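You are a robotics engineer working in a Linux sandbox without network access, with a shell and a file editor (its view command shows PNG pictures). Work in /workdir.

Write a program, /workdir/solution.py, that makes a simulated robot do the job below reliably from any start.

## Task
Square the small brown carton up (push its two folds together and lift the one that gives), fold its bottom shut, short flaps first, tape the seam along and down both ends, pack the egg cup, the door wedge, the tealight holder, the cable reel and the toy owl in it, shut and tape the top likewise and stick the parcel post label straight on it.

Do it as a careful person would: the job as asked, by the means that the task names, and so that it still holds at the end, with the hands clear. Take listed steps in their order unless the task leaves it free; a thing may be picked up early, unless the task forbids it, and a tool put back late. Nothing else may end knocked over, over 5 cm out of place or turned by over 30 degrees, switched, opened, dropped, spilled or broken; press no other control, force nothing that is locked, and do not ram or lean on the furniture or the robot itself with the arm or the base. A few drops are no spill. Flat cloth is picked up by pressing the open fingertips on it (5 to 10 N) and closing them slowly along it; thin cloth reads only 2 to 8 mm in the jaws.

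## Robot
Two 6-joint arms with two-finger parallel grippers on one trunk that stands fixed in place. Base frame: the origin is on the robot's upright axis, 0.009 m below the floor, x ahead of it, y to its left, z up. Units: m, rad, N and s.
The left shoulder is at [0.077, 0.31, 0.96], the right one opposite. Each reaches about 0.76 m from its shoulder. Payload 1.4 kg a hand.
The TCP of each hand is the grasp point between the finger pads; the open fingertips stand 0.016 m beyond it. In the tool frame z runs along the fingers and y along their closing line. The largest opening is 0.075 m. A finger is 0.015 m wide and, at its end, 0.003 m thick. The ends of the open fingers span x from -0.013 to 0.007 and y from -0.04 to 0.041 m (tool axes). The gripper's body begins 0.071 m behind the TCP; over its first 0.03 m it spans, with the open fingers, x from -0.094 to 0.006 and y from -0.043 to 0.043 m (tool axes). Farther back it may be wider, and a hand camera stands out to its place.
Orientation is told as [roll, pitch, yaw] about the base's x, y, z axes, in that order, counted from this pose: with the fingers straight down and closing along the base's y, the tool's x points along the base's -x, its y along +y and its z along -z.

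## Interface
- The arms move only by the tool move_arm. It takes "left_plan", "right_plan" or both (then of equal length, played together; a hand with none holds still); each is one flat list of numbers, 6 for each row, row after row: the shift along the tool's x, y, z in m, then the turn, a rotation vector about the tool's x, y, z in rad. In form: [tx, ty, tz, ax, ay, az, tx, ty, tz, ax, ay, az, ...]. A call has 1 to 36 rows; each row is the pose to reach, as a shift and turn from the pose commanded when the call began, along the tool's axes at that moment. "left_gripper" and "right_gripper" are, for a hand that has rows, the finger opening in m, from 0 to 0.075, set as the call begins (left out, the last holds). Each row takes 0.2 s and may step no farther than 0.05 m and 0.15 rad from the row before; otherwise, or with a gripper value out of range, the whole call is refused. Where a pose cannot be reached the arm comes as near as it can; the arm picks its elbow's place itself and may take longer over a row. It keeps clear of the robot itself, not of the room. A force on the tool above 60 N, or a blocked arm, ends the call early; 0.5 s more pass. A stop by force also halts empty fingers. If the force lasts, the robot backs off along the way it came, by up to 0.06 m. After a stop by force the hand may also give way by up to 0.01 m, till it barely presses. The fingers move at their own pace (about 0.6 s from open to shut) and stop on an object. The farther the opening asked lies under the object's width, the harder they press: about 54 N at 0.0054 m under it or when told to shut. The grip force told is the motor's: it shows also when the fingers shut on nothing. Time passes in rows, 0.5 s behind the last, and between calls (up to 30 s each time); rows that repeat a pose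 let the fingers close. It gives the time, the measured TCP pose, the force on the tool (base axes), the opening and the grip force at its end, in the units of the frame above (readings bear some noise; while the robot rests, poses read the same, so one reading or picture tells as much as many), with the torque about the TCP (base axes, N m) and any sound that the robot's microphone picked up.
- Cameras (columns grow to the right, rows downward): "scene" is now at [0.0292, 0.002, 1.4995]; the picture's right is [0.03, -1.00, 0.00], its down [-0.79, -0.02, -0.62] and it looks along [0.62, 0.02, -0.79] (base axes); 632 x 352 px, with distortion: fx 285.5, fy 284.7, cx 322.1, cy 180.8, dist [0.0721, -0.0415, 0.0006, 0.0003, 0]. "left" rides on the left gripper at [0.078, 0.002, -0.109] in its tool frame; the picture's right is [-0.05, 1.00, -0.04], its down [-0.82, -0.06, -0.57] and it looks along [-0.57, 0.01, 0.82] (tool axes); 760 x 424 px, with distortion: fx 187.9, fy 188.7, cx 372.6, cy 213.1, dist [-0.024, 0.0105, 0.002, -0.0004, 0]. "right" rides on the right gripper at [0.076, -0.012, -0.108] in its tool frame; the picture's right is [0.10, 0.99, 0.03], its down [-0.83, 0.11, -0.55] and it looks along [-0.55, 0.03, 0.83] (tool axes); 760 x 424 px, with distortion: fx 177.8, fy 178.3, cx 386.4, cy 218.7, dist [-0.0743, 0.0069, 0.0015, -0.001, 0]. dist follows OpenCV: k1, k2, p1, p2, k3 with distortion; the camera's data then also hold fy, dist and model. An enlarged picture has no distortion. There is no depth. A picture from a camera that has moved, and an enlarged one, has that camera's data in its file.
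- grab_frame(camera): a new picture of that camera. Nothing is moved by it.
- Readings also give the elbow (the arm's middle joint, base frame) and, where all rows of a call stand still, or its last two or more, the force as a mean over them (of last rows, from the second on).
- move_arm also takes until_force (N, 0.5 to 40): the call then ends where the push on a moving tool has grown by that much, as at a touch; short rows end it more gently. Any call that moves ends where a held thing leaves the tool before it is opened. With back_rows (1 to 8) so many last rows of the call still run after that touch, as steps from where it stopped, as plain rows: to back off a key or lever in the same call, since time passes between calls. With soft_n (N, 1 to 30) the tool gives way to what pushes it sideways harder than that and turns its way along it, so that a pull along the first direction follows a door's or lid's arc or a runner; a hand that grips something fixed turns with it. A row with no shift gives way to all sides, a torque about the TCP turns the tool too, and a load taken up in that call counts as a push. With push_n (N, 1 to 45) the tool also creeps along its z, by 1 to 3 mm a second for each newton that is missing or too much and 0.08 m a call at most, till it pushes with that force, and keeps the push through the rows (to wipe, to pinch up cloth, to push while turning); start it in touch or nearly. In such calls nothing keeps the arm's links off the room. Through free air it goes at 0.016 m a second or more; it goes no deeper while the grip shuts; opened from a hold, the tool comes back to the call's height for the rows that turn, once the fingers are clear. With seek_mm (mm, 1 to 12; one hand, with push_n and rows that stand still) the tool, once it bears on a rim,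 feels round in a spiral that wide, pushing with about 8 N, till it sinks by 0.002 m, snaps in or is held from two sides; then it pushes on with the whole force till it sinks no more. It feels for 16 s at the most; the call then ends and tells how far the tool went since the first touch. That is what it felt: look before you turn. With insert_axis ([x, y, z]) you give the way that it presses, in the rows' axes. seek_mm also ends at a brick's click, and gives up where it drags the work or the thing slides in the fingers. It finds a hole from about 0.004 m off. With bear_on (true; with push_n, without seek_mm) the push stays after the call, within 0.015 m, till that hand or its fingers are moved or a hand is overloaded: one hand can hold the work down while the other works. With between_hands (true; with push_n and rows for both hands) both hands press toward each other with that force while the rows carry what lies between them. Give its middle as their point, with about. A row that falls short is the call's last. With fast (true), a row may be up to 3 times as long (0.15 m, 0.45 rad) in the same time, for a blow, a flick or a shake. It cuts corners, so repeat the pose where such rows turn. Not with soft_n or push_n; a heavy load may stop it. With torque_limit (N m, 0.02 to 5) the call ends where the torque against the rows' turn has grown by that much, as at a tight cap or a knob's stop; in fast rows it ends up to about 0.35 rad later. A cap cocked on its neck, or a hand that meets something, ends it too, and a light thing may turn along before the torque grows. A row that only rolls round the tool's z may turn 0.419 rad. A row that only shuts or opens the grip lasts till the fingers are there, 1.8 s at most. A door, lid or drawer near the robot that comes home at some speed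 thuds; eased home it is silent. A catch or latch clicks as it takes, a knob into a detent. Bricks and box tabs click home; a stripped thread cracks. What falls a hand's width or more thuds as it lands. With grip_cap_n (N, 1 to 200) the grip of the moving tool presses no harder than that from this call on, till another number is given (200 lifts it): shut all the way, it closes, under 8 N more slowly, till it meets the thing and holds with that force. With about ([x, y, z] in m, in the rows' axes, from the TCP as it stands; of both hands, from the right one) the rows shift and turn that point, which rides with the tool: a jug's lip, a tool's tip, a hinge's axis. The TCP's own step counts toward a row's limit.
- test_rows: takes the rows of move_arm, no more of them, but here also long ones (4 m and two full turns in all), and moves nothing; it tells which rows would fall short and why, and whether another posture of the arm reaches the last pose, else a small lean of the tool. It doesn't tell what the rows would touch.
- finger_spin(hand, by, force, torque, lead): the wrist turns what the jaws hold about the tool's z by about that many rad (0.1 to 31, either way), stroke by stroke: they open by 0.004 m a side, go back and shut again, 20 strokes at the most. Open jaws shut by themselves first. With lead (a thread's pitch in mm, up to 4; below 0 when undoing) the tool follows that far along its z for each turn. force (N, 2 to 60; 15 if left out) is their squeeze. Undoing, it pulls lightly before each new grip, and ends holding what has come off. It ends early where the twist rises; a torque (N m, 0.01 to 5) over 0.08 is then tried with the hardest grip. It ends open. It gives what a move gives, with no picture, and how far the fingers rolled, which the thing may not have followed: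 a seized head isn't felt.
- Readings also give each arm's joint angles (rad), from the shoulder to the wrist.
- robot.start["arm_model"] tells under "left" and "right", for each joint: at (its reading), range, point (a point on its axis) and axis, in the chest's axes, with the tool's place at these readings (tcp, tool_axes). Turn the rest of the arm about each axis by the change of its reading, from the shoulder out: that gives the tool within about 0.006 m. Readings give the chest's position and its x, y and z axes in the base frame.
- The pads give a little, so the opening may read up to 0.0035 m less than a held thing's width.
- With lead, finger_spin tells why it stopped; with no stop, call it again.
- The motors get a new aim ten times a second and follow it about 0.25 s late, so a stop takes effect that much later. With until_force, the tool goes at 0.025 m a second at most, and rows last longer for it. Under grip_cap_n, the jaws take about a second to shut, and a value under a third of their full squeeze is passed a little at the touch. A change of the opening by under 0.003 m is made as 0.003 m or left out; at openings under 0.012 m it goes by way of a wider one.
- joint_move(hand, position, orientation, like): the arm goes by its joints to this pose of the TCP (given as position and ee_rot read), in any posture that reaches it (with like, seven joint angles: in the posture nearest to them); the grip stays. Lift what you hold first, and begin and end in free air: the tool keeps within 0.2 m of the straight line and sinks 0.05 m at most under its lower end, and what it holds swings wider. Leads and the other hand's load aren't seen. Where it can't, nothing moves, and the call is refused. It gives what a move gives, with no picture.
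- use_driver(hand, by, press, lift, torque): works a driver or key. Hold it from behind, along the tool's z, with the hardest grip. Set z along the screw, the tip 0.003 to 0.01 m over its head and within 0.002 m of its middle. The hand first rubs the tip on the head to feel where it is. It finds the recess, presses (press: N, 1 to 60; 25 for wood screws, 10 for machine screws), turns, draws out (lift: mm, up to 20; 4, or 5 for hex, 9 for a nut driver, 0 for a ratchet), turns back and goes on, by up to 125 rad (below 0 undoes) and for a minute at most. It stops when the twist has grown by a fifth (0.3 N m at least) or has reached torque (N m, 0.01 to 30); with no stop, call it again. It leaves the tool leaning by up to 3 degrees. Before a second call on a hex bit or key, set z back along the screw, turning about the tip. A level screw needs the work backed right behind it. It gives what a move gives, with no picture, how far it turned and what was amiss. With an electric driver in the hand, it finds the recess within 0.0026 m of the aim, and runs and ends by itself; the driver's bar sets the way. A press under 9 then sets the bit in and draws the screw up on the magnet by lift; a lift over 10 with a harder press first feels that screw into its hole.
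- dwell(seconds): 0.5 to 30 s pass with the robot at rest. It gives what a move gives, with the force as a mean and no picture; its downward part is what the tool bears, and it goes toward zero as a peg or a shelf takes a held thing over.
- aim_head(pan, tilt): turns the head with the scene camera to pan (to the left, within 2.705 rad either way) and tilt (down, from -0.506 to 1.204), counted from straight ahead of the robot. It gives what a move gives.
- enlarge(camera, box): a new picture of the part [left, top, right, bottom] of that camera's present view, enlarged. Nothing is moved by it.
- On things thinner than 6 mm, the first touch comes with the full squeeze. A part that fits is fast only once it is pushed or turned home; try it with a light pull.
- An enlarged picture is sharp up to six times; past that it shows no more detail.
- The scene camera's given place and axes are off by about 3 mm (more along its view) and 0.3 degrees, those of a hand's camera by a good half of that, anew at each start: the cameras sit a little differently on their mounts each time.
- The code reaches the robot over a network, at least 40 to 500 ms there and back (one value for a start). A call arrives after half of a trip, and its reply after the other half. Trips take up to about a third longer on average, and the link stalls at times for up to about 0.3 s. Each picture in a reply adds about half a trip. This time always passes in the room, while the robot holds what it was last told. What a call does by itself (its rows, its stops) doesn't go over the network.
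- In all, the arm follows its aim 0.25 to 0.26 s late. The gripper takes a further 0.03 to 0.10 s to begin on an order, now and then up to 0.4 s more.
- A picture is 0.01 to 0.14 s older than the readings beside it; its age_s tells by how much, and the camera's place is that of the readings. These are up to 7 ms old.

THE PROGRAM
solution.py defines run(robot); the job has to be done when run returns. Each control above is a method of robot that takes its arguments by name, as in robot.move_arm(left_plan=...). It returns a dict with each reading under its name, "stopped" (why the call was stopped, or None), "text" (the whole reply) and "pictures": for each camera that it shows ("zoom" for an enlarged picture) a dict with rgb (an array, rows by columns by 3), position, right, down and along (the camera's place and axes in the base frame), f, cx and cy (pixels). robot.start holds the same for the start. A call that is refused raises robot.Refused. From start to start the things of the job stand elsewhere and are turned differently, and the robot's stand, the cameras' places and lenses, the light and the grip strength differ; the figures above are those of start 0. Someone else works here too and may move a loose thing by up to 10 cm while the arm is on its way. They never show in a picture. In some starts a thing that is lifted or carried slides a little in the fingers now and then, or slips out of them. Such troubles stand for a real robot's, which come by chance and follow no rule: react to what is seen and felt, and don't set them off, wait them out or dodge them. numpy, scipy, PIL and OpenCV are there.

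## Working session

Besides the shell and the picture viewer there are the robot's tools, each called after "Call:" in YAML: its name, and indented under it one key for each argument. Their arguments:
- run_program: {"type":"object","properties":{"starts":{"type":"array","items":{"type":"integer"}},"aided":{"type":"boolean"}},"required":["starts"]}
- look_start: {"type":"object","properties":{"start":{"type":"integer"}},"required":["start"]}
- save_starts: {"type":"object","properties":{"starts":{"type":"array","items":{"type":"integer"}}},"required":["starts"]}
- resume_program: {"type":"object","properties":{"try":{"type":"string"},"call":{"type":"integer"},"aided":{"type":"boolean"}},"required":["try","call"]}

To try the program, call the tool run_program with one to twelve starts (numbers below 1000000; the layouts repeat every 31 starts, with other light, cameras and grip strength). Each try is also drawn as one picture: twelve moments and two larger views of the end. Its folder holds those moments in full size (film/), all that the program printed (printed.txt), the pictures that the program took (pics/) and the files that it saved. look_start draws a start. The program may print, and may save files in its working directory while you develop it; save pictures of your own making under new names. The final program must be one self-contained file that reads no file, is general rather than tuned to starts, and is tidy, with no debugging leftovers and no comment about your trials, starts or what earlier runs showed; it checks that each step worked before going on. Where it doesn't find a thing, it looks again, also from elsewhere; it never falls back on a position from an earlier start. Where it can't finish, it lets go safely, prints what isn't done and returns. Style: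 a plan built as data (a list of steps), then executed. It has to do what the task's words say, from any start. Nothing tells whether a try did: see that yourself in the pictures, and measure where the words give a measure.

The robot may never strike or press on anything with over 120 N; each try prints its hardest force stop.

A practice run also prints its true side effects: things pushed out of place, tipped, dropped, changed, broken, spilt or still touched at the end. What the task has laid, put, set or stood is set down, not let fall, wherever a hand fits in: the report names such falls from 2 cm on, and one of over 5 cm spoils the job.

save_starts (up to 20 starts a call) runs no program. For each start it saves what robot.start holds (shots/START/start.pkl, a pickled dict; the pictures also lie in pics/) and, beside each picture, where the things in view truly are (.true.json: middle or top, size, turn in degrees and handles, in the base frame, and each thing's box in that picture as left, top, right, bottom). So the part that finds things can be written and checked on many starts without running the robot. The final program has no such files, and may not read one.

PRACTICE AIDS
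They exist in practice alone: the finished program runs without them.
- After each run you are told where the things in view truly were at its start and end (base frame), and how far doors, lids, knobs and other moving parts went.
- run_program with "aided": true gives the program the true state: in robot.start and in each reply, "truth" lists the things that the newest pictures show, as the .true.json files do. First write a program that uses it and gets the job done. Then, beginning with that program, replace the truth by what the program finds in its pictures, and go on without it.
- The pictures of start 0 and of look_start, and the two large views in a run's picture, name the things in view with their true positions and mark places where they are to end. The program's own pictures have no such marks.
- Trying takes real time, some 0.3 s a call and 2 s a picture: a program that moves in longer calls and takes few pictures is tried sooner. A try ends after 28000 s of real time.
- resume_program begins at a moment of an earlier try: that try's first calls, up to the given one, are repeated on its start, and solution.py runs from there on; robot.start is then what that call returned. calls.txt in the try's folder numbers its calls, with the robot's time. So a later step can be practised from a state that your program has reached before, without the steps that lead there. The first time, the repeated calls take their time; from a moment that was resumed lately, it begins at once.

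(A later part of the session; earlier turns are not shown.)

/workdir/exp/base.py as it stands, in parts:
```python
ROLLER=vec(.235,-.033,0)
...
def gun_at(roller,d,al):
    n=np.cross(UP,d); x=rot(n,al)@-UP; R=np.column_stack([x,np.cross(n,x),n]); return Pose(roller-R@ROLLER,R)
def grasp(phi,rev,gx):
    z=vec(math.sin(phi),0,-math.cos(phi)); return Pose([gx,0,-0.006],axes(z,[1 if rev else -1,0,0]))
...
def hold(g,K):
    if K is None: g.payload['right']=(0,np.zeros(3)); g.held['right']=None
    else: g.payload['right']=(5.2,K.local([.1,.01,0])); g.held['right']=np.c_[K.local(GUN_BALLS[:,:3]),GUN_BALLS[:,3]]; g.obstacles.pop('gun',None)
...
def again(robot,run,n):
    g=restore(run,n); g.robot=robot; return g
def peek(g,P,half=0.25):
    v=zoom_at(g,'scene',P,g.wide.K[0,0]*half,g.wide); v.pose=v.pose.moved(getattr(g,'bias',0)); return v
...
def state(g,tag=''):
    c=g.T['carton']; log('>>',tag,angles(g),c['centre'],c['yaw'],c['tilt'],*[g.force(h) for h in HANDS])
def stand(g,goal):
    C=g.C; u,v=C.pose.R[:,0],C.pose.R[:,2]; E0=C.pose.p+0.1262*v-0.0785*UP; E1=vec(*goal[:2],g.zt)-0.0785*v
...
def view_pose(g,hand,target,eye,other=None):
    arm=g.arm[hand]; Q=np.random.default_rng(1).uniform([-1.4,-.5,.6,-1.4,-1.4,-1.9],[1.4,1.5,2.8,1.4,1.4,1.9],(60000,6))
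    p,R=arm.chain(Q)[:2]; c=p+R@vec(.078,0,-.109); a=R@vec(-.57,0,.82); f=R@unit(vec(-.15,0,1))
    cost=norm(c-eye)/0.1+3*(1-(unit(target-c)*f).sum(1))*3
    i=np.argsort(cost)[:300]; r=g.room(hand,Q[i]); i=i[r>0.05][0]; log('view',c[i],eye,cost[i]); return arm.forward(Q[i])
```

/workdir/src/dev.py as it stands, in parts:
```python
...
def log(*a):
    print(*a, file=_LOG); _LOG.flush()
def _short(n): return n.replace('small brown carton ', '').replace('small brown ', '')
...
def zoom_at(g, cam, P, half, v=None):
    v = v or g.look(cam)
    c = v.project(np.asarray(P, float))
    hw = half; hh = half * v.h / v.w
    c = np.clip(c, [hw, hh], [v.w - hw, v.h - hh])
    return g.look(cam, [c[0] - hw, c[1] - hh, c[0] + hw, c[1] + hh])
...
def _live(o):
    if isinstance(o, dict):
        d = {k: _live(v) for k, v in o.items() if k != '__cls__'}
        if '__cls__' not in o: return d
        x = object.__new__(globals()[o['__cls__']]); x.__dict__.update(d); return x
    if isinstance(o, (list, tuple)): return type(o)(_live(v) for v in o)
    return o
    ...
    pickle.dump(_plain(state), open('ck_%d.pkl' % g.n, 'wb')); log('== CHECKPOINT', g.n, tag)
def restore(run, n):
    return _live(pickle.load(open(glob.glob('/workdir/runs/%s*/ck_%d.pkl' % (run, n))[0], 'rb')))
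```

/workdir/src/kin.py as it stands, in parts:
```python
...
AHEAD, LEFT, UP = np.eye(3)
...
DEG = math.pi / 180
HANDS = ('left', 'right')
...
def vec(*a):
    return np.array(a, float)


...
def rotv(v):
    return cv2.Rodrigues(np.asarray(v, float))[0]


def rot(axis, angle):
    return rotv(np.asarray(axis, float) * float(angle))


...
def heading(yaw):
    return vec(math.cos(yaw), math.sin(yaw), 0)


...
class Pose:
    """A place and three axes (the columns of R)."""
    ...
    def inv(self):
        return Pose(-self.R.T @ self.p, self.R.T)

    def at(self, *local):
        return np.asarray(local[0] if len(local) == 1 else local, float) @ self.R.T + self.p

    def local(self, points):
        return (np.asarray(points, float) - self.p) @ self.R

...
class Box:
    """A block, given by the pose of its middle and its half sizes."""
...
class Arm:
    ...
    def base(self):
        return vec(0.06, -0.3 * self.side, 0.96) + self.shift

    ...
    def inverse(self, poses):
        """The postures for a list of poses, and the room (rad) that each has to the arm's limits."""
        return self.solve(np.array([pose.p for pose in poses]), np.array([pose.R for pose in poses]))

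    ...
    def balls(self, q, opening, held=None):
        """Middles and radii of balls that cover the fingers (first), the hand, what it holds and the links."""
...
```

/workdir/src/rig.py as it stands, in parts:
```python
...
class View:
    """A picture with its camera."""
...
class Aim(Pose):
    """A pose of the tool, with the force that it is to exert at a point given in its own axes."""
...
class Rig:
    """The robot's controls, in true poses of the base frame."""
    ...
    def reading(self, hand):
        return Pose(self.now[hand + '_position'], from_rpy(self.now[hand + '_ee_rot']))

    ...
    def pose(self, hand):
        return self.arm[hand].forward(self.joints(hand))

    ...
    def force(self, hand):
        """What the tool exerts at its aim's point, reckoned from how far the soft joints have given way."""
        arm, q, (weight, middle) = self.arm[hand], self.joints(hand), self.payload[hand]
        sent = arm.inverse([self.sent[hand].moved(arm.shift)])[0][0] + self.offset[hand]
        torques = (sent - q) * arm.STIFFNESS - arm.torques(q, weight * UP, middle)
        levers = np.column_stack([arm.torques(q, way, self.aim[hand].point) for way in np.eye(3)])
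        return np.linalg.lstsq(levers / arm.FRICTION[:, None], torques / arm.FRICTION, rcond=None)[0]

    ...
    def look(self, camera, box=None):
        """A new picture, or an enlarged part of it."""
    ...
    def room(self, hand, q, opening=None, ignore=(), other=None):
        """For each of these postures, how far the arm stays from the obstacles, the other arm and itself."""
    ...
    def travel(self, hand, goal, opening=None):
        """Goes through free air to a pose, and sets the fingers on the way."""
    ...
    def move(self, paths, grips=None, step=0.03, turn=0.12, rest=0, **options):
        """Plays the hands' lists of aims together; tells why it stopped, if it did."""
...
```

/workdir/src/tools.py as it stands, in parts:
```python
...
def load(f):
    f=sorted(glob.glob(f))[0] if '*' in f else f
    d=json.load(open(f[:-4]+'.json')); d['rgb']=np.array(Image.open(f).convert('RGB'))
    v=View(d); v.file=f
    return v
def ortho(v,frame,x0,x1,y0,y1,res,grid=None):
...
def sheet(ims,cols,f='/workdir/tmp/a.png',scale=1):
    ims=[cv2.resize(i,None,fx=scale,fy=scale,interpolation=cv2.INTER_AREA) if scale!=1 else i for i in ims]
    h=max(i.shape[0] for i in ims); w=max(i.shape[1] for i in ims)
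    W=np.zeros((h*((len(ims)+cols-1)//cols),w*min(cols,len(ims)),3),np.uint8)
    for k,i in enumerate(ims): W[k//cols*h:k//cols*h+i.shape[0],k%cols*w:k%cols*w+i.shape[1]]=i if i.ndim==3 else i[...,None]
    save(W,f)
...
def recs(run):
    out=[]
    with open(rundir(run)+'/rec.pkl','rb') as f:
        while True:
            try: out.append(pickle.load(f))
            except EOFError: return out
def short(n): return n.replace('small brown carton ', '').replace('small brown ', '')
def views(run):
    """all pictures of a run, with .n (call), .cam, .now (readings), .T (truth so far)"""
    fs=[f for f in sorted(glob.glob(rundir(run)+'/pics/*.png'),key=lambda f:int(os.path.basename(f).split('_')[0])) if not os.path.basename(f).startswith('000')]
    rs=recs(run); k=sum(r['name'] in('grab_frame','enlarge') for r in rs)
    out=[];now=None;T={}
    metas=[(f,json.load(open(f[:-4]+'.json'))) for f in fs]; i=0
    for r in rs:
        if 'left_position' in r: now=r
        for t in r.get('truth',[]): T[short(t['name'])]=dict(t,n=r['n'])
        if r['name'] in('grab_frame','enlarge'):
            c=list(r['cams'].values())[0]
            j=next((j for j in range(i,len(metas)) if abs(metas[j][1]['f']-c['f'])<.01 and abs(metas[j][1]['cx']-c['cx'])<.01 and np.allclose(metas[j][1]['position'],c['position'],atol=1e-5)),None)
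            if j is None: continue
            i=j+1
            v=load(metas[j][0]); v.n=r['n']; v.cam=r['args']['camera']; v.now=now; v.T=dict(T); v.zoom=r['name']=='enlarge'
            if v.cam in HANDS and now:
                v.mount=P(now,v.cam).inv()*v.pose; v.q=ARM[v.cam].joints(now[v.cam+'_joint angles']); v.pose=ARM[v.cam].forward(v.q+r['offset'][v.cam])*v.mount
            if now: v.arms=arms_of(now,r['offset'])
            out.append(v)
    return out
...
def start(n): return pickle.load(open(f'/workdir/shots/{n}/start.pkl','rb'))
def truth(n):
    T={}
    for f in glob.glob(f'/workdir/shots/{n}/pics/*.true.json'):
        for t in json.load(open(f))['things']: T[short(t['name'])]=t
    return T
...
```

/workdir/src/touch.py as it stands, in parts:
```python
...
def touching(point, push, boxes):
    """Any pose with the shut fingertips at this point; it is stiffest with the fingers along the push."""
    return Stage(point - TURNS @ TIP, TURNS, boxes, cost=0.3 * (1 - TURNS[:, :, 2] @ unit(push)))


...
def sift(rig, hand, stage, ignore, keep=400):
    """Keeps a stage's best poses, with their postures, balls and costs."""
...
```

View /workdir/tmp/a.png

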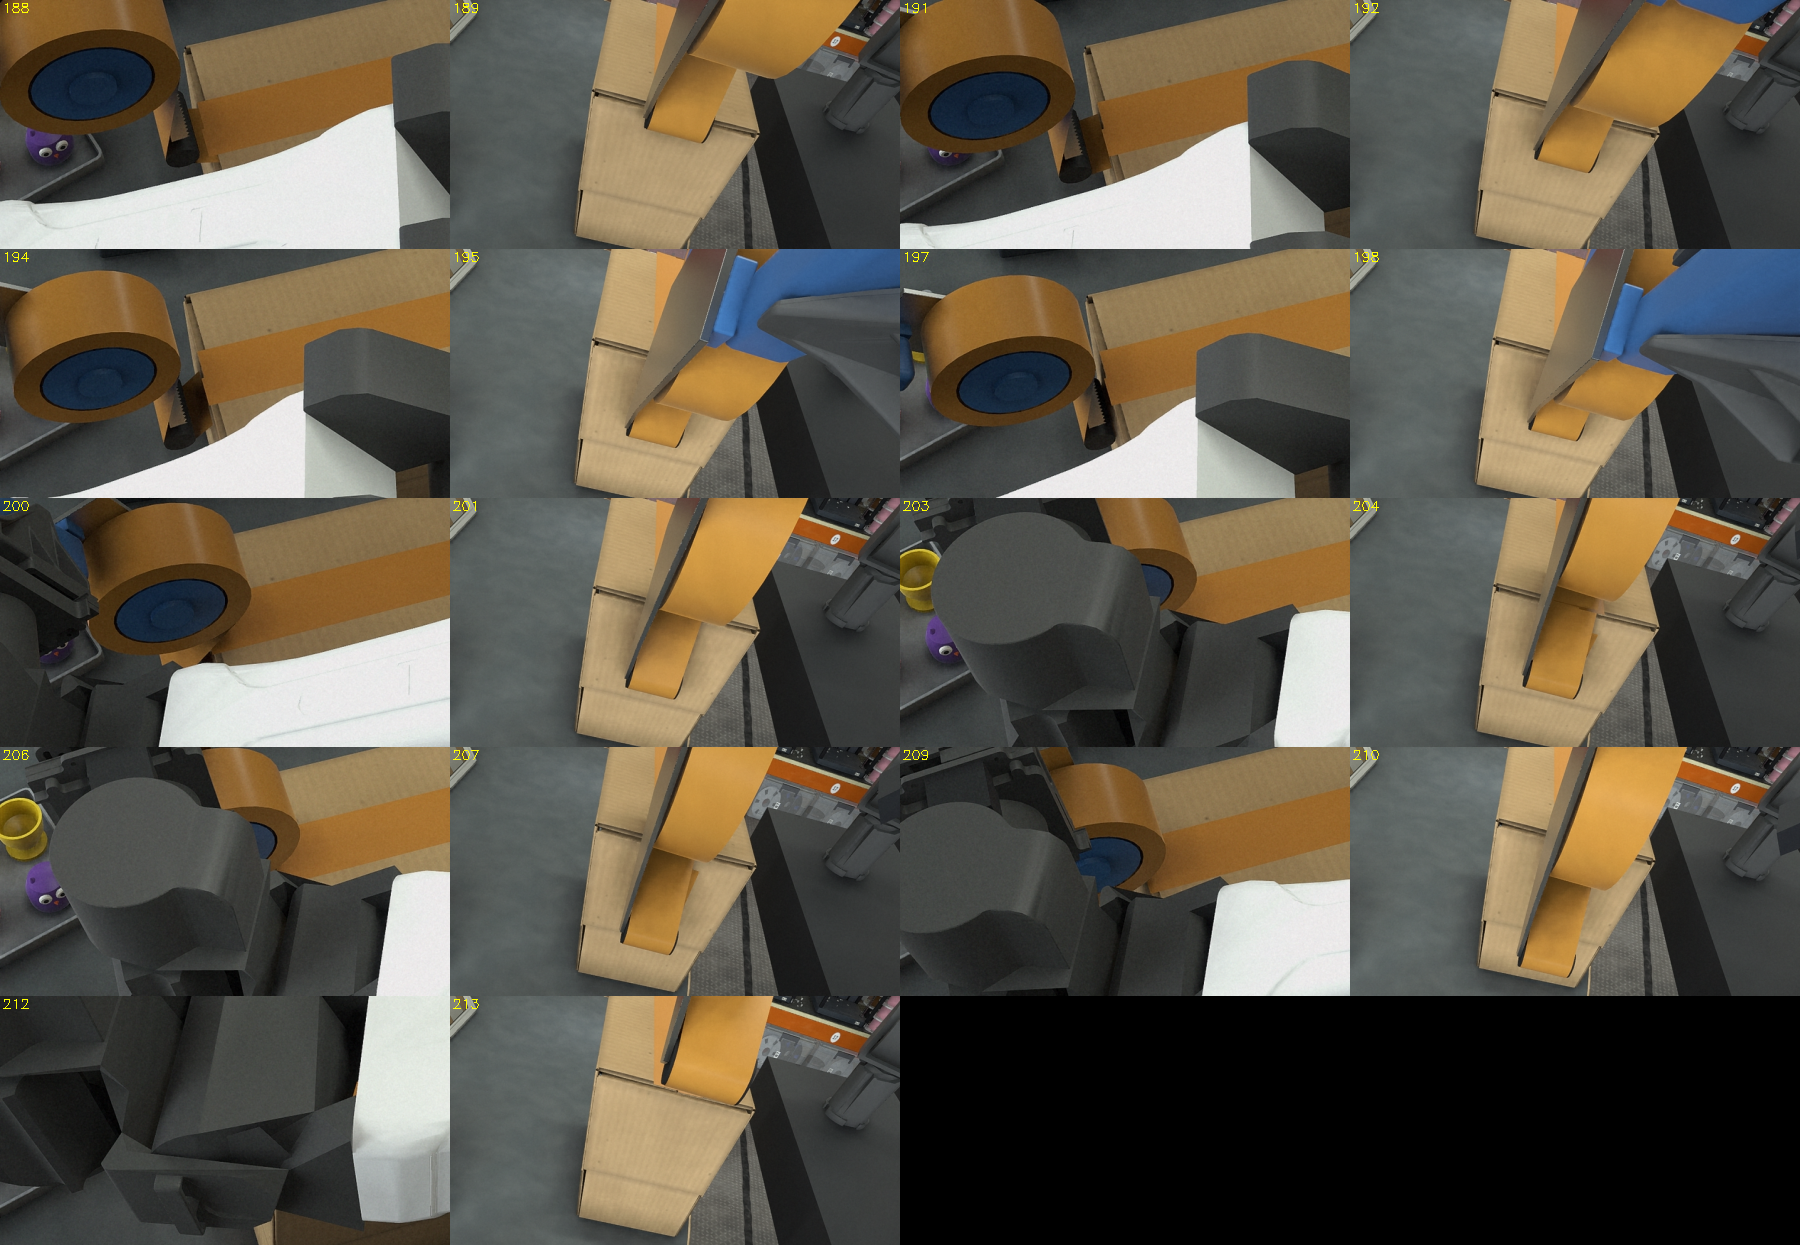

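```bash
cd /workdir; python3 - <<'EOF'
import sys; sys.path.insert(0,'src')
from tools import *
r=recs('037')[-1]
for t in r['truth']:
    if 'carton' in t['name']: print(t)
for run in ('017','018'):
  for r in recs(run):
    T={short(t['name']):t for t in r.get('truth',[])}
    if r['name']=='move_arm' and 'blue tape gun' in T and T['blue tape gun']['tilt']>60: print(run,r['n'],T['blue tape gun'],r['right_wrist_force'])
EOF
python3 - <<'EOF'
import sys; sys.path.insert(0,'/workdir/src')
from tools import *
vs={v.n:v for v in views('036')}; w={v.n:v for v in views('037')}; z={v.n:v for v in views('035')}; print(list(z))
def crop(v,x,y,r=70): return cv2.resize(v.rgb[max(0,y-r):max(0,y-r)+2*r,x-r:x+r],(600,600),interpolation=cv2.INTER_CUBIC)
sheet([crop(vs[172],470,120),crop(vs[176],385,165),crop(w[191],250,220),crop(w[192],290,180,90),crop(w[213],340,90,90),crop(w[204],280,220,90)],3)
EOF
```

```text
{'name': 'small brown carton', 'centre': [0.286, -0.211, 0.871], 'size': [0.22, 0.101, 0.004], 'yaw': -90.0, 'tilt': 90, 'foot_top_z': [0.821, 0.922]}
{'name': 'small brown carton inside', 'top': [0.363, -0.211, 0.916], 'size': [0.208, 0.138], 'yaw': -90.0}
{'name': 'small brown carton left wall', 'centre': [0.363, -0.1, 0.871], 'moves': 'turns', 'axis': [0.0, 0.0, 1.0], 'pivot': [0.438, -0.103, 0.871], 'now': 89.1, 'shut_open': [90.0, 0.0]}
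{'name': 'small brown carton left bottom flap', 'centre': [0.362, -0.138, 0.914], 'handles': [[0.386, -0.168, 0.91]], 'moves': 'turns', 'axis': [1.0, -0.02, 0.0], 'pivot': [0.363, -0.1, 0.918], 'now': 96.5, 'shut_open': [90.0, 0.0]}
{'name': 'small brown carton left top flap', 'centre': [0.363, -0.1, 0.786], 'handles': [[0.363, -0.1, 0.757]], 'moves': 'turns', 'axis': [-1.0, 0.02, 0.0], 'pivot': [0.363, -0.1, 0.825], 'now': -0.0, 'shut_open': [90.0, 0.0]}
{'name': 'small brown carton front bottom flap', 'centre': [0.324, -0.211, 0.922], 'handles': [[0.354, -0.175, 0.921]], 'moves': 'turns', 'axis': [0.0, 1.0, 0.0], 'pivot': [0.286, -0.211, 0.922], 'now': 90.6, 'shut_open': [90.0, 0.0]}
{'name': 'small brown carton back bottom flap', 'centre': [0.402, -0.213, 0.922], 'handles': [[0.372, -0.249, 0.921]], 'moves': 'turns', 'axis': [0.0, -1.0, 0.0], 'pivot': [0.44, -0.213, 0.922], 'now': 90.5, 'shut_open': [90.0, 0.0]}
{'name': 'small brown carton back wall', 'centre': [0.44, -0.213, 0.871], 'moves': 'turns', 'axis': [0.0, 0.0, 1.0], 'pivot': [0.438, -0.323, 0.871], 'now': 90.9, 'shut_open': [90.0, 0.0]}
017 57 {'name': 'blue tape gun', 'centre': [0.349, -0.406, 0.973], 'size': [0.307, 0.125, 0.058], 'yaw': -5.0, 'tilt': 92, 'foot_top_z': [0.818, 1.128], 'handles': [[0.351, -0.39, 1.067]]} [0.3, -0.7, -4.0]
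017 60 {'name': 'blue tape gun', 'centre': [0.349, -0.406, 0.973], 'size': [0.307, 0.125, 0.058], 'yaw': -5.0, 'tilt': 92, 'foot_top_z': [0.818, 1.128], 'handles': [[0.351, -0.39, 1.067]]} [1.6, 0.2, -3.4]
017 61 {'name': 'blue tape gun', 'centre': [0.349, -0.406, 0.973], 'size': [0.307, 0.125, 0.058], 'yaw': -5.0, 'tilt': 92, 'foot_top_z': [0.818, 1.128], 'handles': [[0.351, -0.39, 1.067]]} [1.4, -0.1, -4.0]
017 62 {'name': 'blue tape gun', 'centre': [0.342, -0.404, 0.911], 'size': [0.307, 0.125, 0.058], 'yaw': 92.0, 'tilt': 90, 'foot_top_z': [0.756, 1.065], 'handles': [[0.348, -0.389, 1.004]]} [-0.9, -0.2, 3.1]
017 65 {'name': 'blue tape gun', 'centre': [0.359, -0.353, 0.912], 'size': [0.307, 0.125, 0.058], 'yaw': -95.0, 'tilt': 90, 'foot_top_z': [0.757, 1.067], 'handles': [[0.364, -0.335, 1.005]]} [-1.0, -1.2, 2.0]
017 68 {'name': 'blue tape gun', 'centre': [0.382, -0.292, 0.938], 'size': [0.307, 0.125, 0.058], 'yaw': 7.0, 'tilt': 92, 'foot_top_z': [0.783, 1.093], 'handles': [[0.384, -0.276, 1.032]]} [-1.3, -0.4, -4.2]
017 71 {'name': 'blue tape gun', 'centre': [0.392, -0.263, 0.969], 'size': [0.307, 0.125, 0.058], 'yaw': 10.0, 'tilt': 92, 'foot_top_z': [0.813, 1.125], 'handles': [[0.393, -0.247, 1.063]]} [-0.3, -1.6, -4.7]
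017 74 {'name': 'blue tape gun', 'centre': [0.372, -0.333, 0.917], 'size': [0.307, 0.125, 0.058], 'yaw': 69.0, 'tilt': 92, 'foot_top_z': [0.754, 1.079], 'handles': [[0.357, -0.371, 1.003]]} [-0.6, 1.1, -3.2]
017 77 {'name': 'blue tape gun', 'centre': [0.378, -0.304, 0.94], 'size': [0.307, 0.125, 0.058], 'yaw': 70.0, 'tilt': 92, 'foot_top_z': [0.778, 1.103], 'handles': [[0.363, -0.342, 1.027]]} [-0.3, -0.7, -5.1]
018 63 {'name': 'blue tape gun', 'centre': [0.318, -0.471, 0.831], 'size': [0.307, 0.125, 0.058], 'yaw': 76.0, 'tilt': 88, 'foot_top_z': [0.682, 0.98], 'handles': [[0.305, -0.529, 0.906]]} [-0.4, 0.7, 11.9]
018 66 {'name': 'blue tape gun', 'centre': [0.35, -0.409, 0.887], 'size': [0.307, 0.125, 0.058], 'yaw': 74.0, 'tilt': 89, 'foot_top_z': [0.722, 1.053], 'handles': [[0.347, -0.422, 0.981]]} [0.1, -0.5, -0.7]
018 69 {'name': 'blue tape gun', 'centre': [0.359, -0.362, 0.911], 'size': [0.307, 0.125, 0.058], 'yaw': 69.0, 'tilt': 91, 'foot_top_z': [0.745, 1.077], 'handles': [[0.352, -0.377, 1.005]]} [-0.4, 0.4, -5.3]
018 72 {'name': 'blue tape gun', 'centre': [0.388, -0.271, 0.896], 'size': [0.307, 0.125, 0.058], 'yaw': -107.0, 'tilt': 91, 'foot_top_z': [0.752, 1.039], 'handles': [[0.413, -0.19, 0.939]]} [0.4, -0.4, 2.6]
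018 75 {'name': 'blue tape gun', 'centre': [0.398, -0.238, 0.894], 'size': [0.307, 0.125, 0.058], 'yaw': -107.0, 'tilt': 91, 'foot_top_z': [0.752, 1.035], 'handles': [[0.424, -0.156, 0.935]]} [-1.1, -1.3, 2.2]
018 76 {'name': 'blue tape gun', 'centre': [0.367, -0.342, 0.93], 'size': [0.307, 0.125, 0.058], 'yaw': 65.0, 'tilt': 91, 'foot_top_z': [0.767, 1.093], 'handles': [[0.364, -0.341, 1.025]]} [0.5, 0.7, -4.1]
[170, 172, 174, 176, 178, 180, 181]
```

View /workdir/tmp/a.png

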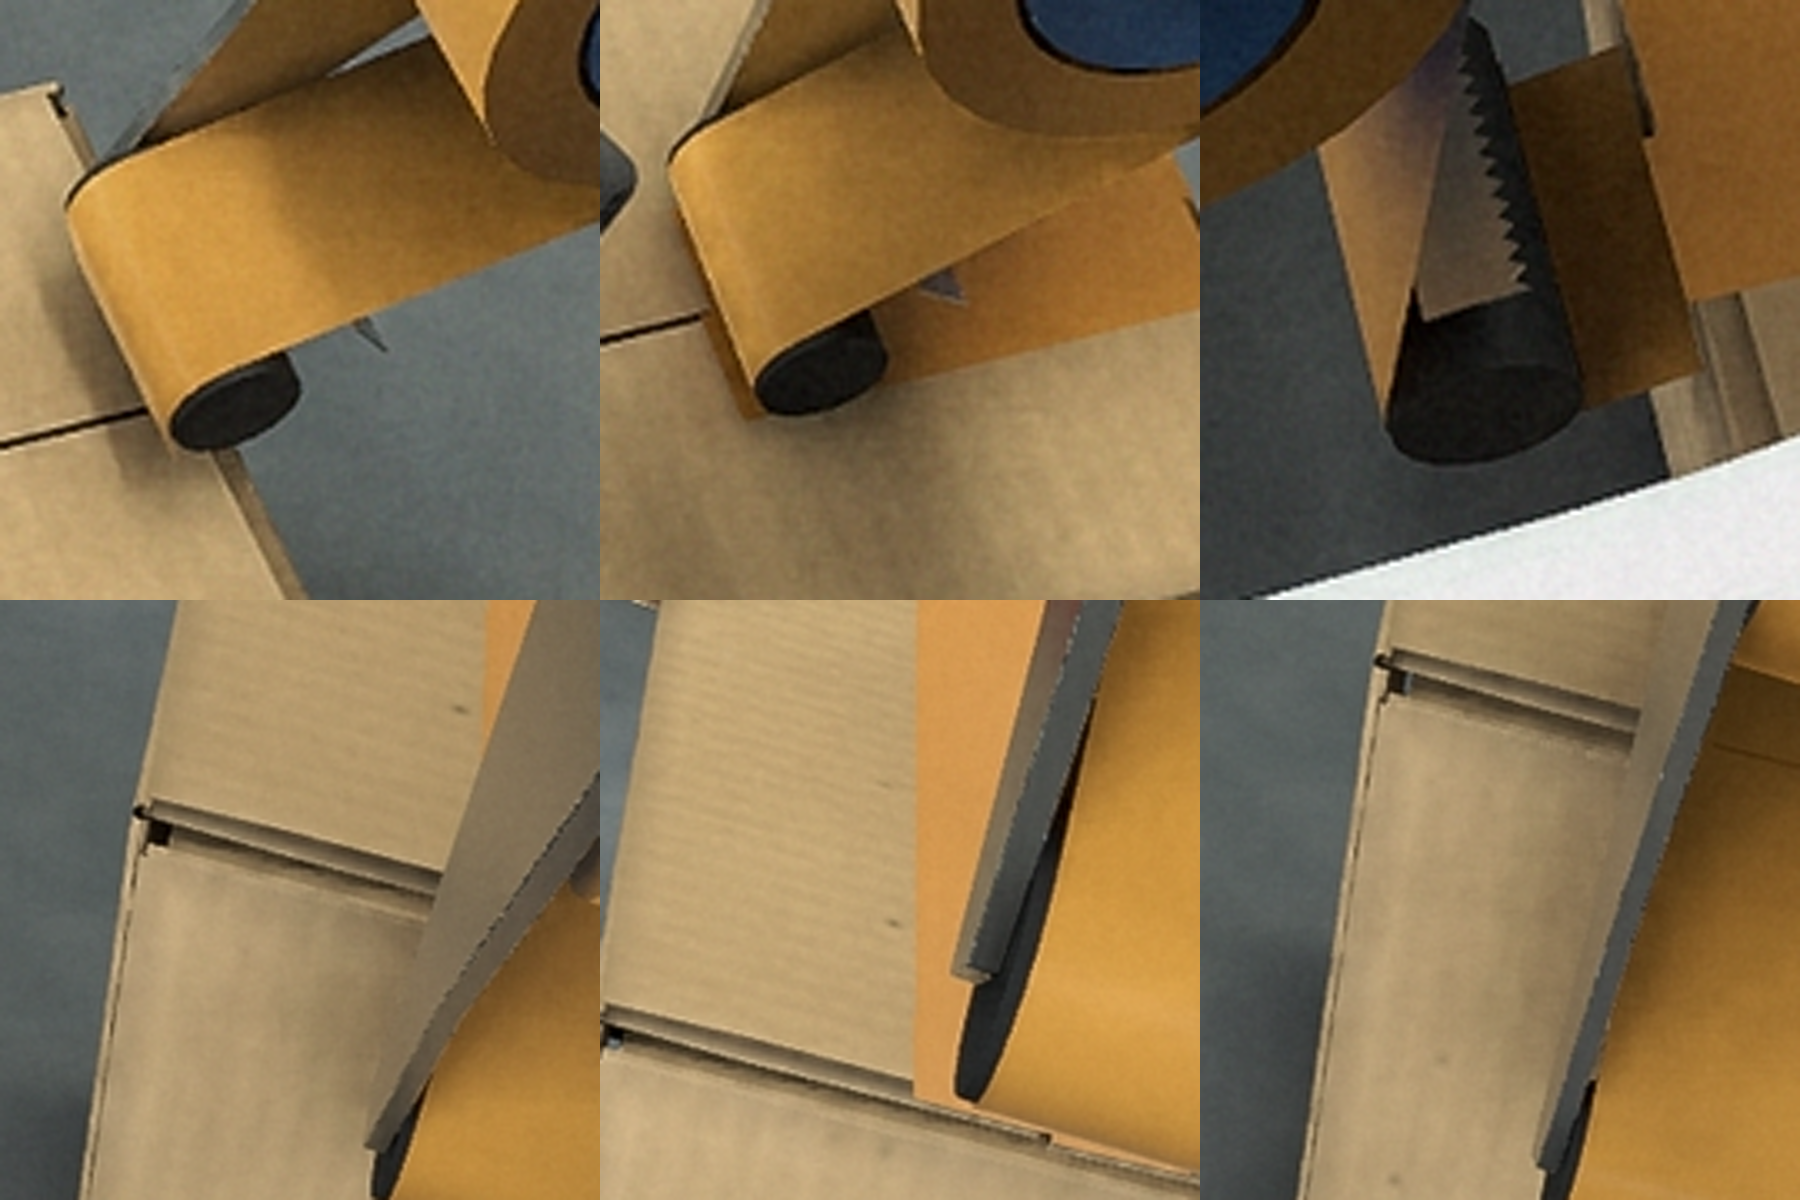

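```bash
cd /workdir
cat > tmp/map.py <<'EOF'
import sys; sys.path.insert(0,'src')
from tools import *
import touch; from touch import *
touch.log=lambda *a:None
exec(open('exp/base.py').read())
class R0: start=start(6)
g=Rig(R0); zt=0.74; g.obstacles['table']=[Box(Pose([0.7,0,zt-0.3]),(.6,1.2,.3))]
def score(x,y,az,H,phi,gx=0.03,aB=60):
    K=grasp(phi*DEG,1,gx); hold(g,K); d=heading(az*DEG); M=vec(x,y,zt+H); v=np.cross(d,UP)
    S=[(-.15,-.055,-15),(-.126,.02,-15),(-.02,.0125,0),(.04,.0125,25),(.1,.0125,50),(.14,0,aB),(.126,-.06,aB),(.14,-.06,35),(.17,-.06,15)]
    P=[gun_at(M+s*d+z*UP,d,a*DEG)*K for s,z,a in S]; q,sl=g.arm['right'].inverse(P); rm=g.room('right',q,.022,('arm',))
    if sl.min()<0.0: return sl.min(),rm.min(),-1
    m,r=g.balls('right',q[3:],.022); m=m.reshape(-1,3); r=np.tile(r,len(q)-3); best=-1
    box=[Box(Pose(M-H/2*UP,rot(UP,az*DEG)),(.1135,.0785,H/2))]
    for s in (0.04,-.03):
        try: c=sift(g,'left',touching(M+s*d+0.06*v+0.006*UP,-UP,box),('arm',),500)
        except Failed: continue
        k=c['cost']<1.0
        if k.any():
            a=c['middles'][k]; dd=np.sqrt(np.maximum((a**2).sum(-1)[...,None]+(m**2).sum(-1)-2*a@m.T,0))
            gap=(dd-r).min(-1)-c['radii']; best=max(best,(gap+0.02*(np.arange(gap.shape[1])<18)).min(1).max())
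    return sl.min(),rm.min(),best
if __name__=='__main__':
  for az in (90,105,120,135,150):
    print('az',az)
    for x in (.34,.39,.44,.49,.54):
        row=''
        for y in (-.05,-.12,-.19,-.26,-.33):
            b=max(((lambda s:(min(s[0]/.2,s[1]/.02,s[2]/.035),phi,s))(np.min([score(x,y,az,H,phi) for H in (.178,.105)],0)) for phi in (-10,5,20)),key=lambda t:t[0])
            row+=' | %3d %5.2f %3.0f %3.0f'%(b[1],b[2][0],b[2][1]*1000,max(-99,b[2][2]*1000))
        print(x,row)
EOF
time python3 tmp/map.py
```

```text
az 90
0.34  | -10 -0.22 -35 -99 |   5  0.05  11 -46 |   5  0.16  11 -46 |   5  0.20  11 -51 |   5  0.26  11 -54
0.39  | -10 -0.17   1 -99 |   5  0.16  36 -50 |   5  0.25  33 -52 |   5  0.31  29 -60 |   5  0.29  24 -58
0.44  | -10 -0.13  21 -99 |   5  0.13  37 -55 |   5  0.34  37 -56 |   5  0.41  37 -59 |  20  0.31  37 -65
0.49  | -10 -0.16 -13 -99 | -10 -0.04  37 -99 |   5  0.43  37 -56 | -10  0.04  37 -55 | -10  0.02  37 -99
0.54  | -10 -0.34  -1 -99 | -10  0.06  37 -54 |   5  0.24  37 -59 | -10  0.14  37 -99 | -10  0.13  37 -99
az 105
0.34  |   5  0.19 -24 -52 |   5  0.23 -24 -32 |   5  0.25 -24 -32 |   5  0.27 -24 -26 |   5  0.08 -24 -34
0.39  |   5  0.29   5 -42 |   5  0.34   5 -42 |   5  0.37   5 -39 |   5  0.24   5 -39 |   5  0.05   5 -37
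0.44  |   5  0.22  17 -47 |   5  0.43  16 -47 |   5  0.44  14 -47 |   5  0.26  12 -46 |   5  0.08  11 -45
0.49  | -10  0.08  24 -42 | -10  0.08  20 -46 | -10  0.10  16 -47 |   5  0.31  33 -51 |   5  0.14  28 -65
0.54  | -10  0.18  37 -47 | -10  0.19  37 -53 | -10  0.19  37 -50 | -10  0.02  37 -53 | -10 -0.12  37 -99
az 120
0.34  |  20  0.20 -31 -41 |  20  0.19 -26  -0 |  20  0.19 -26  27 |  20  0.17 -26  43 |  20  0.13 -26  45
0.39  |   5  0.46 -16 -29 |   5  0.38 -16 -11 |   5  0.20 -16   2 |   5  0.01 -16  18 |  20  0.06 -26  28
0.44  |   5  0.56   5 -33 |  20  0.37   6 -27 |   5  0.19   5 -18 |   5  0.01   5 -11 | -10 -0.84 -24 -99
0.49  | -10  0.21 -20 -31 |   5  0.40  10 -31 |   5  0.22  10 -31 |   5  0.04   9 -23 | -10 -0.62 -23 -99
0.54  | -10  0.29  16 -37 | -10  0.11  12 -33 |   5  0.27  23 -42 |   5  0.11  19 -39 | -10 -0.43  -9 -99
az 135
0.34  |  20  0.29 -55  36 |  20  0.26 -69  70 |   5  0.02 -44  77 |  20  0.10 -26  77 | -10 -2.70 -105 -99
0.39  |  20  0.39 -26  11 |  20  0.37 -31  46 |  20  0.30 -33  75 | -10 -1.28 -26 -99 | -10 -2.28 -162 -99
0.44  |   5  0.30 -14   7 |   5  0.12 -14  43 |  20  0.04 -24  48 | -10 -1.12 -23 -99 | -10 -2.58 -74 -99
0.49  |   5  0.31   5  -3 |   5  0.13   5  20 | -10 -0.48 -23 -99 | -10 -0.85 -23 -99 | -10 -1.53 -24 -99
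0.54  |   5  0.17   9 -21 |   5  0.11   9  -0 | -10 -0.36 -22 -99 | -10 -0.61 -23 -99 | -10 -0.91 -24 -99
az 150
0.34  |  20  0.38 -76  78 |  20  0.31 -69  78 |  20  0.03 -41  78 | -10 -2.75 -119 -99 | -10 -1.69 -59 -99
0.39  |   5  0.06 -47  78 |  20  0.03 -51  78 | -10 -1.60 -39 -99 | -10 -2.08 -170 -99 | -10 -2.03 -26 -99
0.44  |   5  0.04 -14  77 | -10 -0.69 -26 -99 | -10 -1.47 -26 -99 | -10 -2.20 -101 -99 | -10 -2.59 -49 -99
0.49  |   5  0.03  -2  66 | -10 -0.59 -23 -99 | -10 -1.10 -23 -99 | -10 -2.00 -57 -99 | -10 -2.39 -130 -99
0.54  | -10 -0.23 -23 -99 | -10 -0.46 -23 -99 | -10 -0.77 -24 -99 | -10 -1.17 -27 -99 | -10 -1.56 -46 -99
real	0m11.387s
user	0m11.069s
sys	0m0.416s
```

```bash
cd /workdir; cat > tmp/map2.py <<'EOF'
exec(open('tmp/map.py').read().split('def score')[0])
def score(x,y,az,H,phi,gx,aB):
    K=grasp(phi*DEG,1,gx); hold(g,K); d=heading(az*DEG); M=vec(x,y,zt+H); v=np.cross(d,UP)
    S=[(-.15,-.05,-15),(-.126,.02,-15),(-.02,.0125,0),(.16,-.045,25),(.1,.0125,aB),(.14,0,aB),(.126,-.045,aB)]
    P=[gun_at(M+s*d+z*UP,d,a*DEG)*K for s,z,a in S]; q,sl=g.arm['right'].inverse(P); rm=g.room('right',q,.022,('arm',))
    if sl.min()<0.0: return sl.min(),rm.min(),-1
    m,r=g.balls('right',q[4:],.022); m=m.reshape(-1,3); r=np.tile(r,len(q)-4); best=-1
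    box=[Box(Pose(M-H/2*UP,rot(UP,az*DEG)),(.1135,.0785,H/2))]
    for s,t in ((0.06,.06),(0,.06),(-.02,0)):
        try: c=sift(g,'left',touching(M+s*d+t*v+0.006*UP,-UP,box),('arm',),500)
        except Failed: continue
        k=c['cost']<1.2
        if k.any():
            a=c['middles'][k]; dd=np.sqrt(np.maximum((a**2).sum(-1)[...,None]+(m**2).sum(-1)-2*a@m.T,0))
            gap=(dd-r).min(-1)-c['radii']; best=max(best,(gap+0.02*(np.arange(gap.shape[1])<18)).min(1).max())
    return sl.min(),rm.min(),best
f=lambda s:min(s[0]/.2,s[1]/.02,s[2]/.035)
for az in (75,90,105,120,135):
    print('az',az)
    for x in (.36,.42,.48,.54):
        row=''
        for y in (-.05,-.12,-.19,-.26,-.33):
            b=max(((lambda s:(f(s),phi,s))(np.min([max((score(x,y,az,H,phi,.045,aB) for aB in (52,65,80)),key=f) for H in (.178,.105)],0)) for phi in (-10,5,20)),key=lambda t:t[0])
            row+=' | %3d %5.2f %3.0f %3.0f'%(b[1],b[2][0],b[2][1]*1000,max(-99,b[2][2]*1000))
        print(x,row)
EOF
time python3 tmp/map2.py
```

```text
az 75
0.36  | -10 -1.60  16 -99 | -10 -0.28   3 -99 | -10 -0.53  23 -99 |   5  0.12   7 -22 |  20  0.20  43  28
0.42  | -10 -0.46  -5 -99 | -10 -0.37  31 -99 |   5  0.06  32  -3 |   5  0.23  43 -18 |  20  0.26  43  13
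0.48  | -10 -0.44   9 -99 | -10 -0.25  36 -99 |   5  0.01  35 -48 |   5  0.38  43 -23 | -10 -0.08  43 -99
0.54  | -10 -0.69  14 -99 | -10 -0.25  14 -99 | -10 -0.09  41 -99 |   5  0.20  43 -28 | -10  0.04  43 -99
az 90
0.36  | -10 -0.37  -5 -99 |   5  0.05  14  15 |   5  0.17  11   1 |  20  0.02  20 -11 |   5  0.21   4 -36
0.42  | -10 -0.25  35 -99 |   5  0.11   6  26 |   5  0.28  24   5 |   5  0.32  26 -14 |   5  0.10  21 -30
0.48  | -10 -0.12  43 -99 |   5  0.05  43 -24 |   5  0.37  43  -9 |  20  0.38  43 -17 |  20  0.26  43 -49
0.54  | -10 -0.13  26 -99 | -10  0.01  43   3 | -10  0.04  43 -12 | -10  0.10  43 -30 | -10  0.14  43 -99
az 105
0.36  |   5  0.23  -5   5 |   5  0.24   2   2 |   5  0.26   2  -7 |   5  0.19  -5   6 |  20  0.08  -2 -11
0.42  |   5  0.18   1  23 |   5  0.36   1  17 |   5  0.38   1   8 |   5  0.19   0 -10 |   5  0.08  11 -20
0.48  |   5  0.07  29  26 |   5  0.47  26  14 | -10  0.04   6   4 |   5  0.10  -3 -13 |  20  0.19   4 -31
0.54  | -10  0.15  43  31 | -10  0.16  41  19 | -10  0.19  43  -7 |   5  0.19  43 -31 | -10 -0.07  43 -99
az 120
0.36  |  20  0.30 -10 -20 |  20  0.30  -4   1 |  20  0.31  -4  23 |  20  0.31  -4  44 |  20  0.21  -4  59
0.42  |   5  0.47   4  10 |   5  0.38   8   4 |  20  0.23   9   7 |   5  0.18  27  22 |  20  0.07   9  40
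0.48  | -10  0.15   6  -2 |  20  0.34  14  10 |  20  0.38  14   9 |   5  0.19  43   1 |   5  0.11  43  17
0.54  | -10  0.30  15  28 |   5  0.40  18   1 |   5  0.22  15 -10 |   5  0.25  43  -4 |   5  0.08  43 -12
az 135
0.36  |   5  0.40 -26  31 |   5  0.27 -28  69 |   5  0.11 -26  92 |  20  0.18  -4  95 | -10 -1.65 -167 -99
0.42  |   5  0.38   6  22 |   5  0.25   6  59 |   5  0.14   6  69 | -10 -1.15   4 -99 | -10 -1.73 -135 -99
0.48  |   5  0.40  39  18 |   5  0.26  39  32 |   5  0.15  39  59 | -10 -0.66   4 -99 | -10 -1.26   2 -99
0.54  | -10  0.08  18  -2 |   5  0.17  10  16 |   5  0.06  43  42 | -10 -0.41   5 -99 | -10 -0.59   2 -99
real	0m26.996s
user	0m26.605s
sys	0m0.496s
```

```bash
cd /workdir; cat > tmp/lay.py <<'EOF'
import sys; sys.path.insert(0,'src')
from tools import *
ims=[]
for n in range(31):
    s=start(n); T=truth(n); v=View(s['pictures']['scene']); zt=T['carton']['centre'][2]-.002 if 'carton' in T else .74
    F=Pose([0,0,zt],rot(UP,-90*DEG)); im=ortho(v,F,-.5,.9,.15,.95,.005); im=np.clip(im*(120/np.percentile(im,70)),0,255).astype(np.uint8)
    for x in (.3,.4,.5):
        for y in (0,-.2,-.4): cv2.circle(im,(int((-y+.5)/.005),int((.95-x)/.005)),1,(255,0,0),-1)
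    cv2.putText(im,str(n),(2,12),0,.45,(255,255,0)); ims.append(im)
sheet(ims,6)
EOF
python3 tmp/lay.py
```

```text
(no output)
```

View /workdir/tmp/a.png

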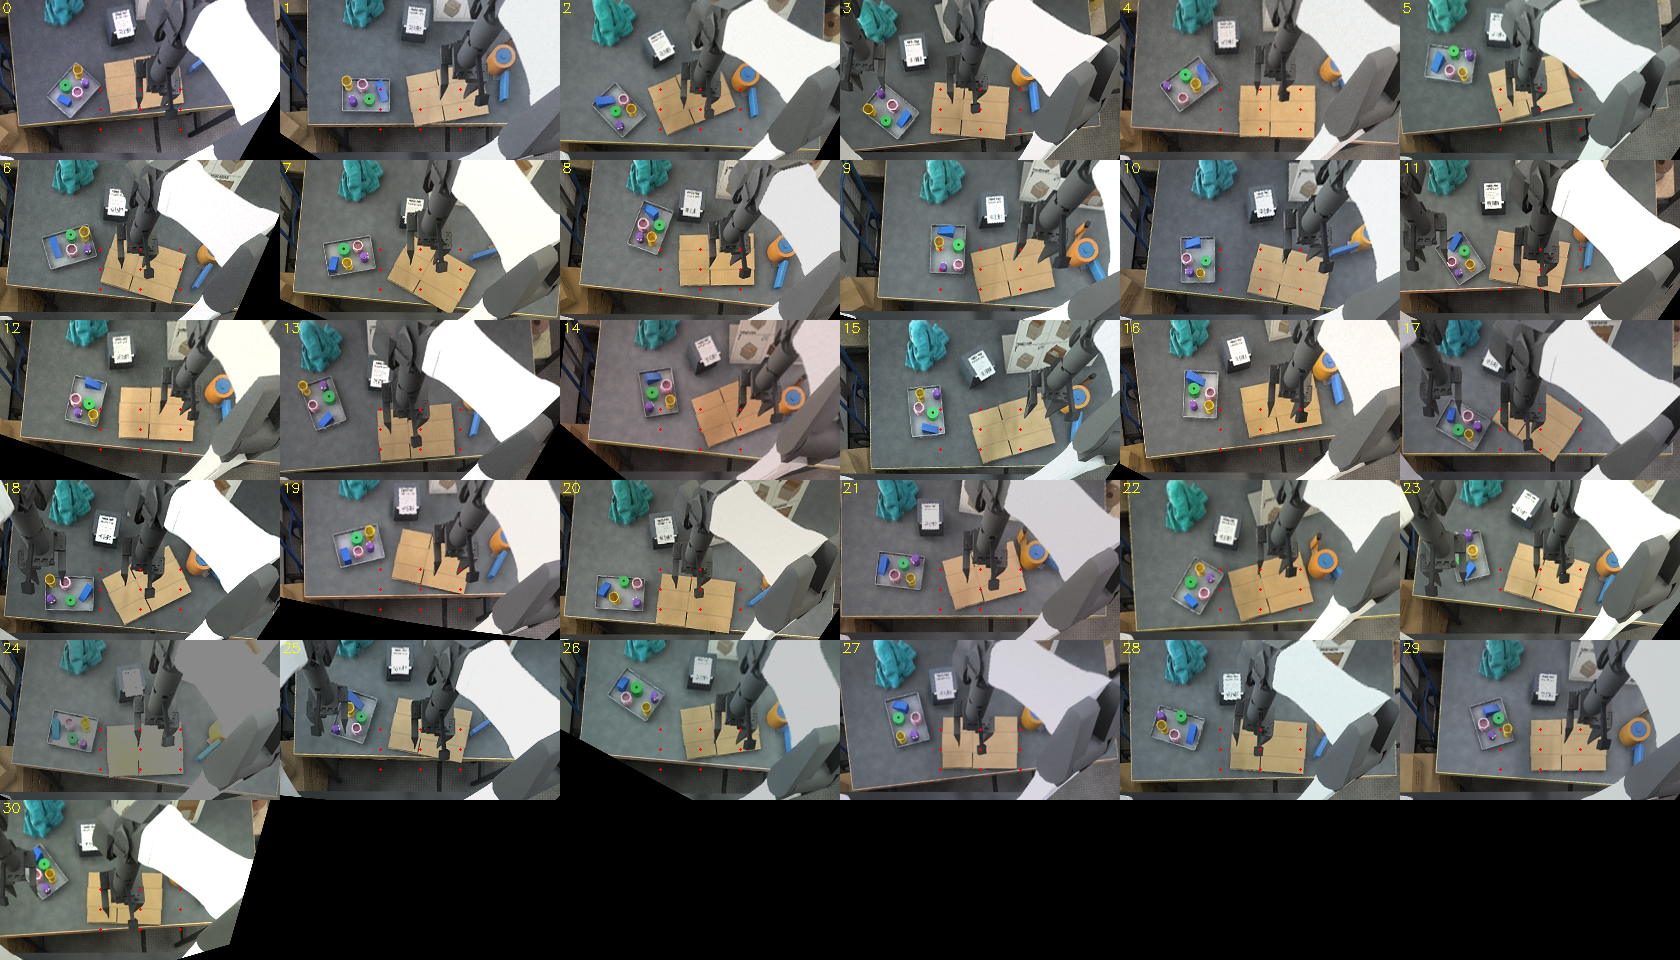

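```bash
cd /workdir; python3 - <<'EOF'
s=open('src/dev.py').read()
s=s[:s.index('def restore')]+'''def restore(run, n):
    d = glob.glob('/workdir/runs/%s*' % run if 'start' not in run else '/workdir/runs/' + run)[0]
    k = max(k for k in (int(f.split('ck_')[1][:-4]) for f in glob.glob(d + '/ck_*')) if k <= n)
    state = _live(pickle.load(open(d + '/ck_%d.pkl' % k, 'rb'))); g = getattr(state, 'rig', state)
    with open(d + '/rec.pkl', 'rb') as f:
        while g.n < n:
            r = pickle.load(f)
            if r['n'] <= k: continue
            g.n = r['n']
            if 'left_position' in r: g.now = r
            for t in r.get('truth', []): g.T[_short(t['name'])] = dict(t, n=g.n)
            for h in HANDS:
                if h + '_plan' in r['args']:
                    w = r['args'][h + '_plan'][-6:]; g.aim[h] = Aim(g.pose(h))
                    g.sent[h] = g.reading(h) if r['stopped'] or 'out of reach' in r['text'] else Pose(*r['sent'][h]) * Pose(w[:3], rotv(w[3:]))
    return state
'''
open('src/dev.py','w').write(s)
s=open('exp/base.py').read()
s=s.replace("*[g.force(h) for h in HANDS])\ndef stand","*[np.round(g.force(h),1) for h in HANDS])\ndef stand")
open('exp/base.py','w').write(s)
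EOF
cat > exp/e13.py <<'EOF'
def run(robot):
    g=again(robot,'037',213); C=g.C; K=g.K
    d=LEFT; v=AHEAD; M=vec(.363,-.212,.9235)
    def R(s,z,al,F=(0,0),t=0): return Aim(gun_at(M+s*d+z*UP+t*v,d,al*DEG)*K,F[0]*d+F[1]*UP,K.local(ROLLER))
    g.travel('left',view_pose(g,'left',M,M+0.25*d+0.16*v+0.2*UP)); lv=g.look('left')
    def show(tag,c=0,pic=1):
        p=(g.pose('right')*K.inv()).at(ROLLER)-M
        if pic: peek(g,M+c*d,0.3); zoom_at(g,'left',M,90,lv)
        log('>>',tag,np.round([p@d,p@v,p[2]],4),np.round(g.force('right'),1))
    go=lambda *p,**k: g.move({'right':list(p)},step=0.012,turn=0.08,rest=2)
    def strip(s0,s1,t,F): go(R(s0,0.04,0,t=t)); go(R(s0,0.0125,0,t=t),R(s0,0.0125,0,(0,-F),t)); go(R(s1,0.0125,0,(1,-F),t)); show(('strip',t,F),pic=0)
    go(R(0.1,0.06,0))
    strip(-0.08,-0.03,0.012,6)
    for z in (0.03,0.05,0.07,0.09,0.11,0.14): go(R(-0.03,z,0,t=0.012)); show(('up',z),pic=z in(0.07,0.14))
    strip(-0.08,-0.03,-0.04,6)
    for al in (-30,-45,-60): go(R(-0.03,0.0125,al,(0,-5),-0.04)); show(('tilt',al),pic=al==-60)
    go(R(-0.03,0.04,-50,t=-0.04)); show('lift'); go(R(-0.03,0.14,-20,t=-0.04)); show('lift',pic=0)
    strip(0.0,0.03,0.03,1.5); go(R(0.06,0.0125,0,(1,-2.5),.03)); show(2.5,pic=0); go(R(0.09,0.0125,0,(1,-3.5),.03)); show(3.5,pic=0)
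    go(R(0.09,0.14,-10,t=0.03)); go(R(-0.16,0.14,-10)); show('end')
EOF
./mk e13; python3 src/fake.py 037 213
```

```text
view [0.4742 0.0517 1.0614] [0.523  0.038  1.1235] 1.238754220493087
sim 65 s, cpu 0 s
```

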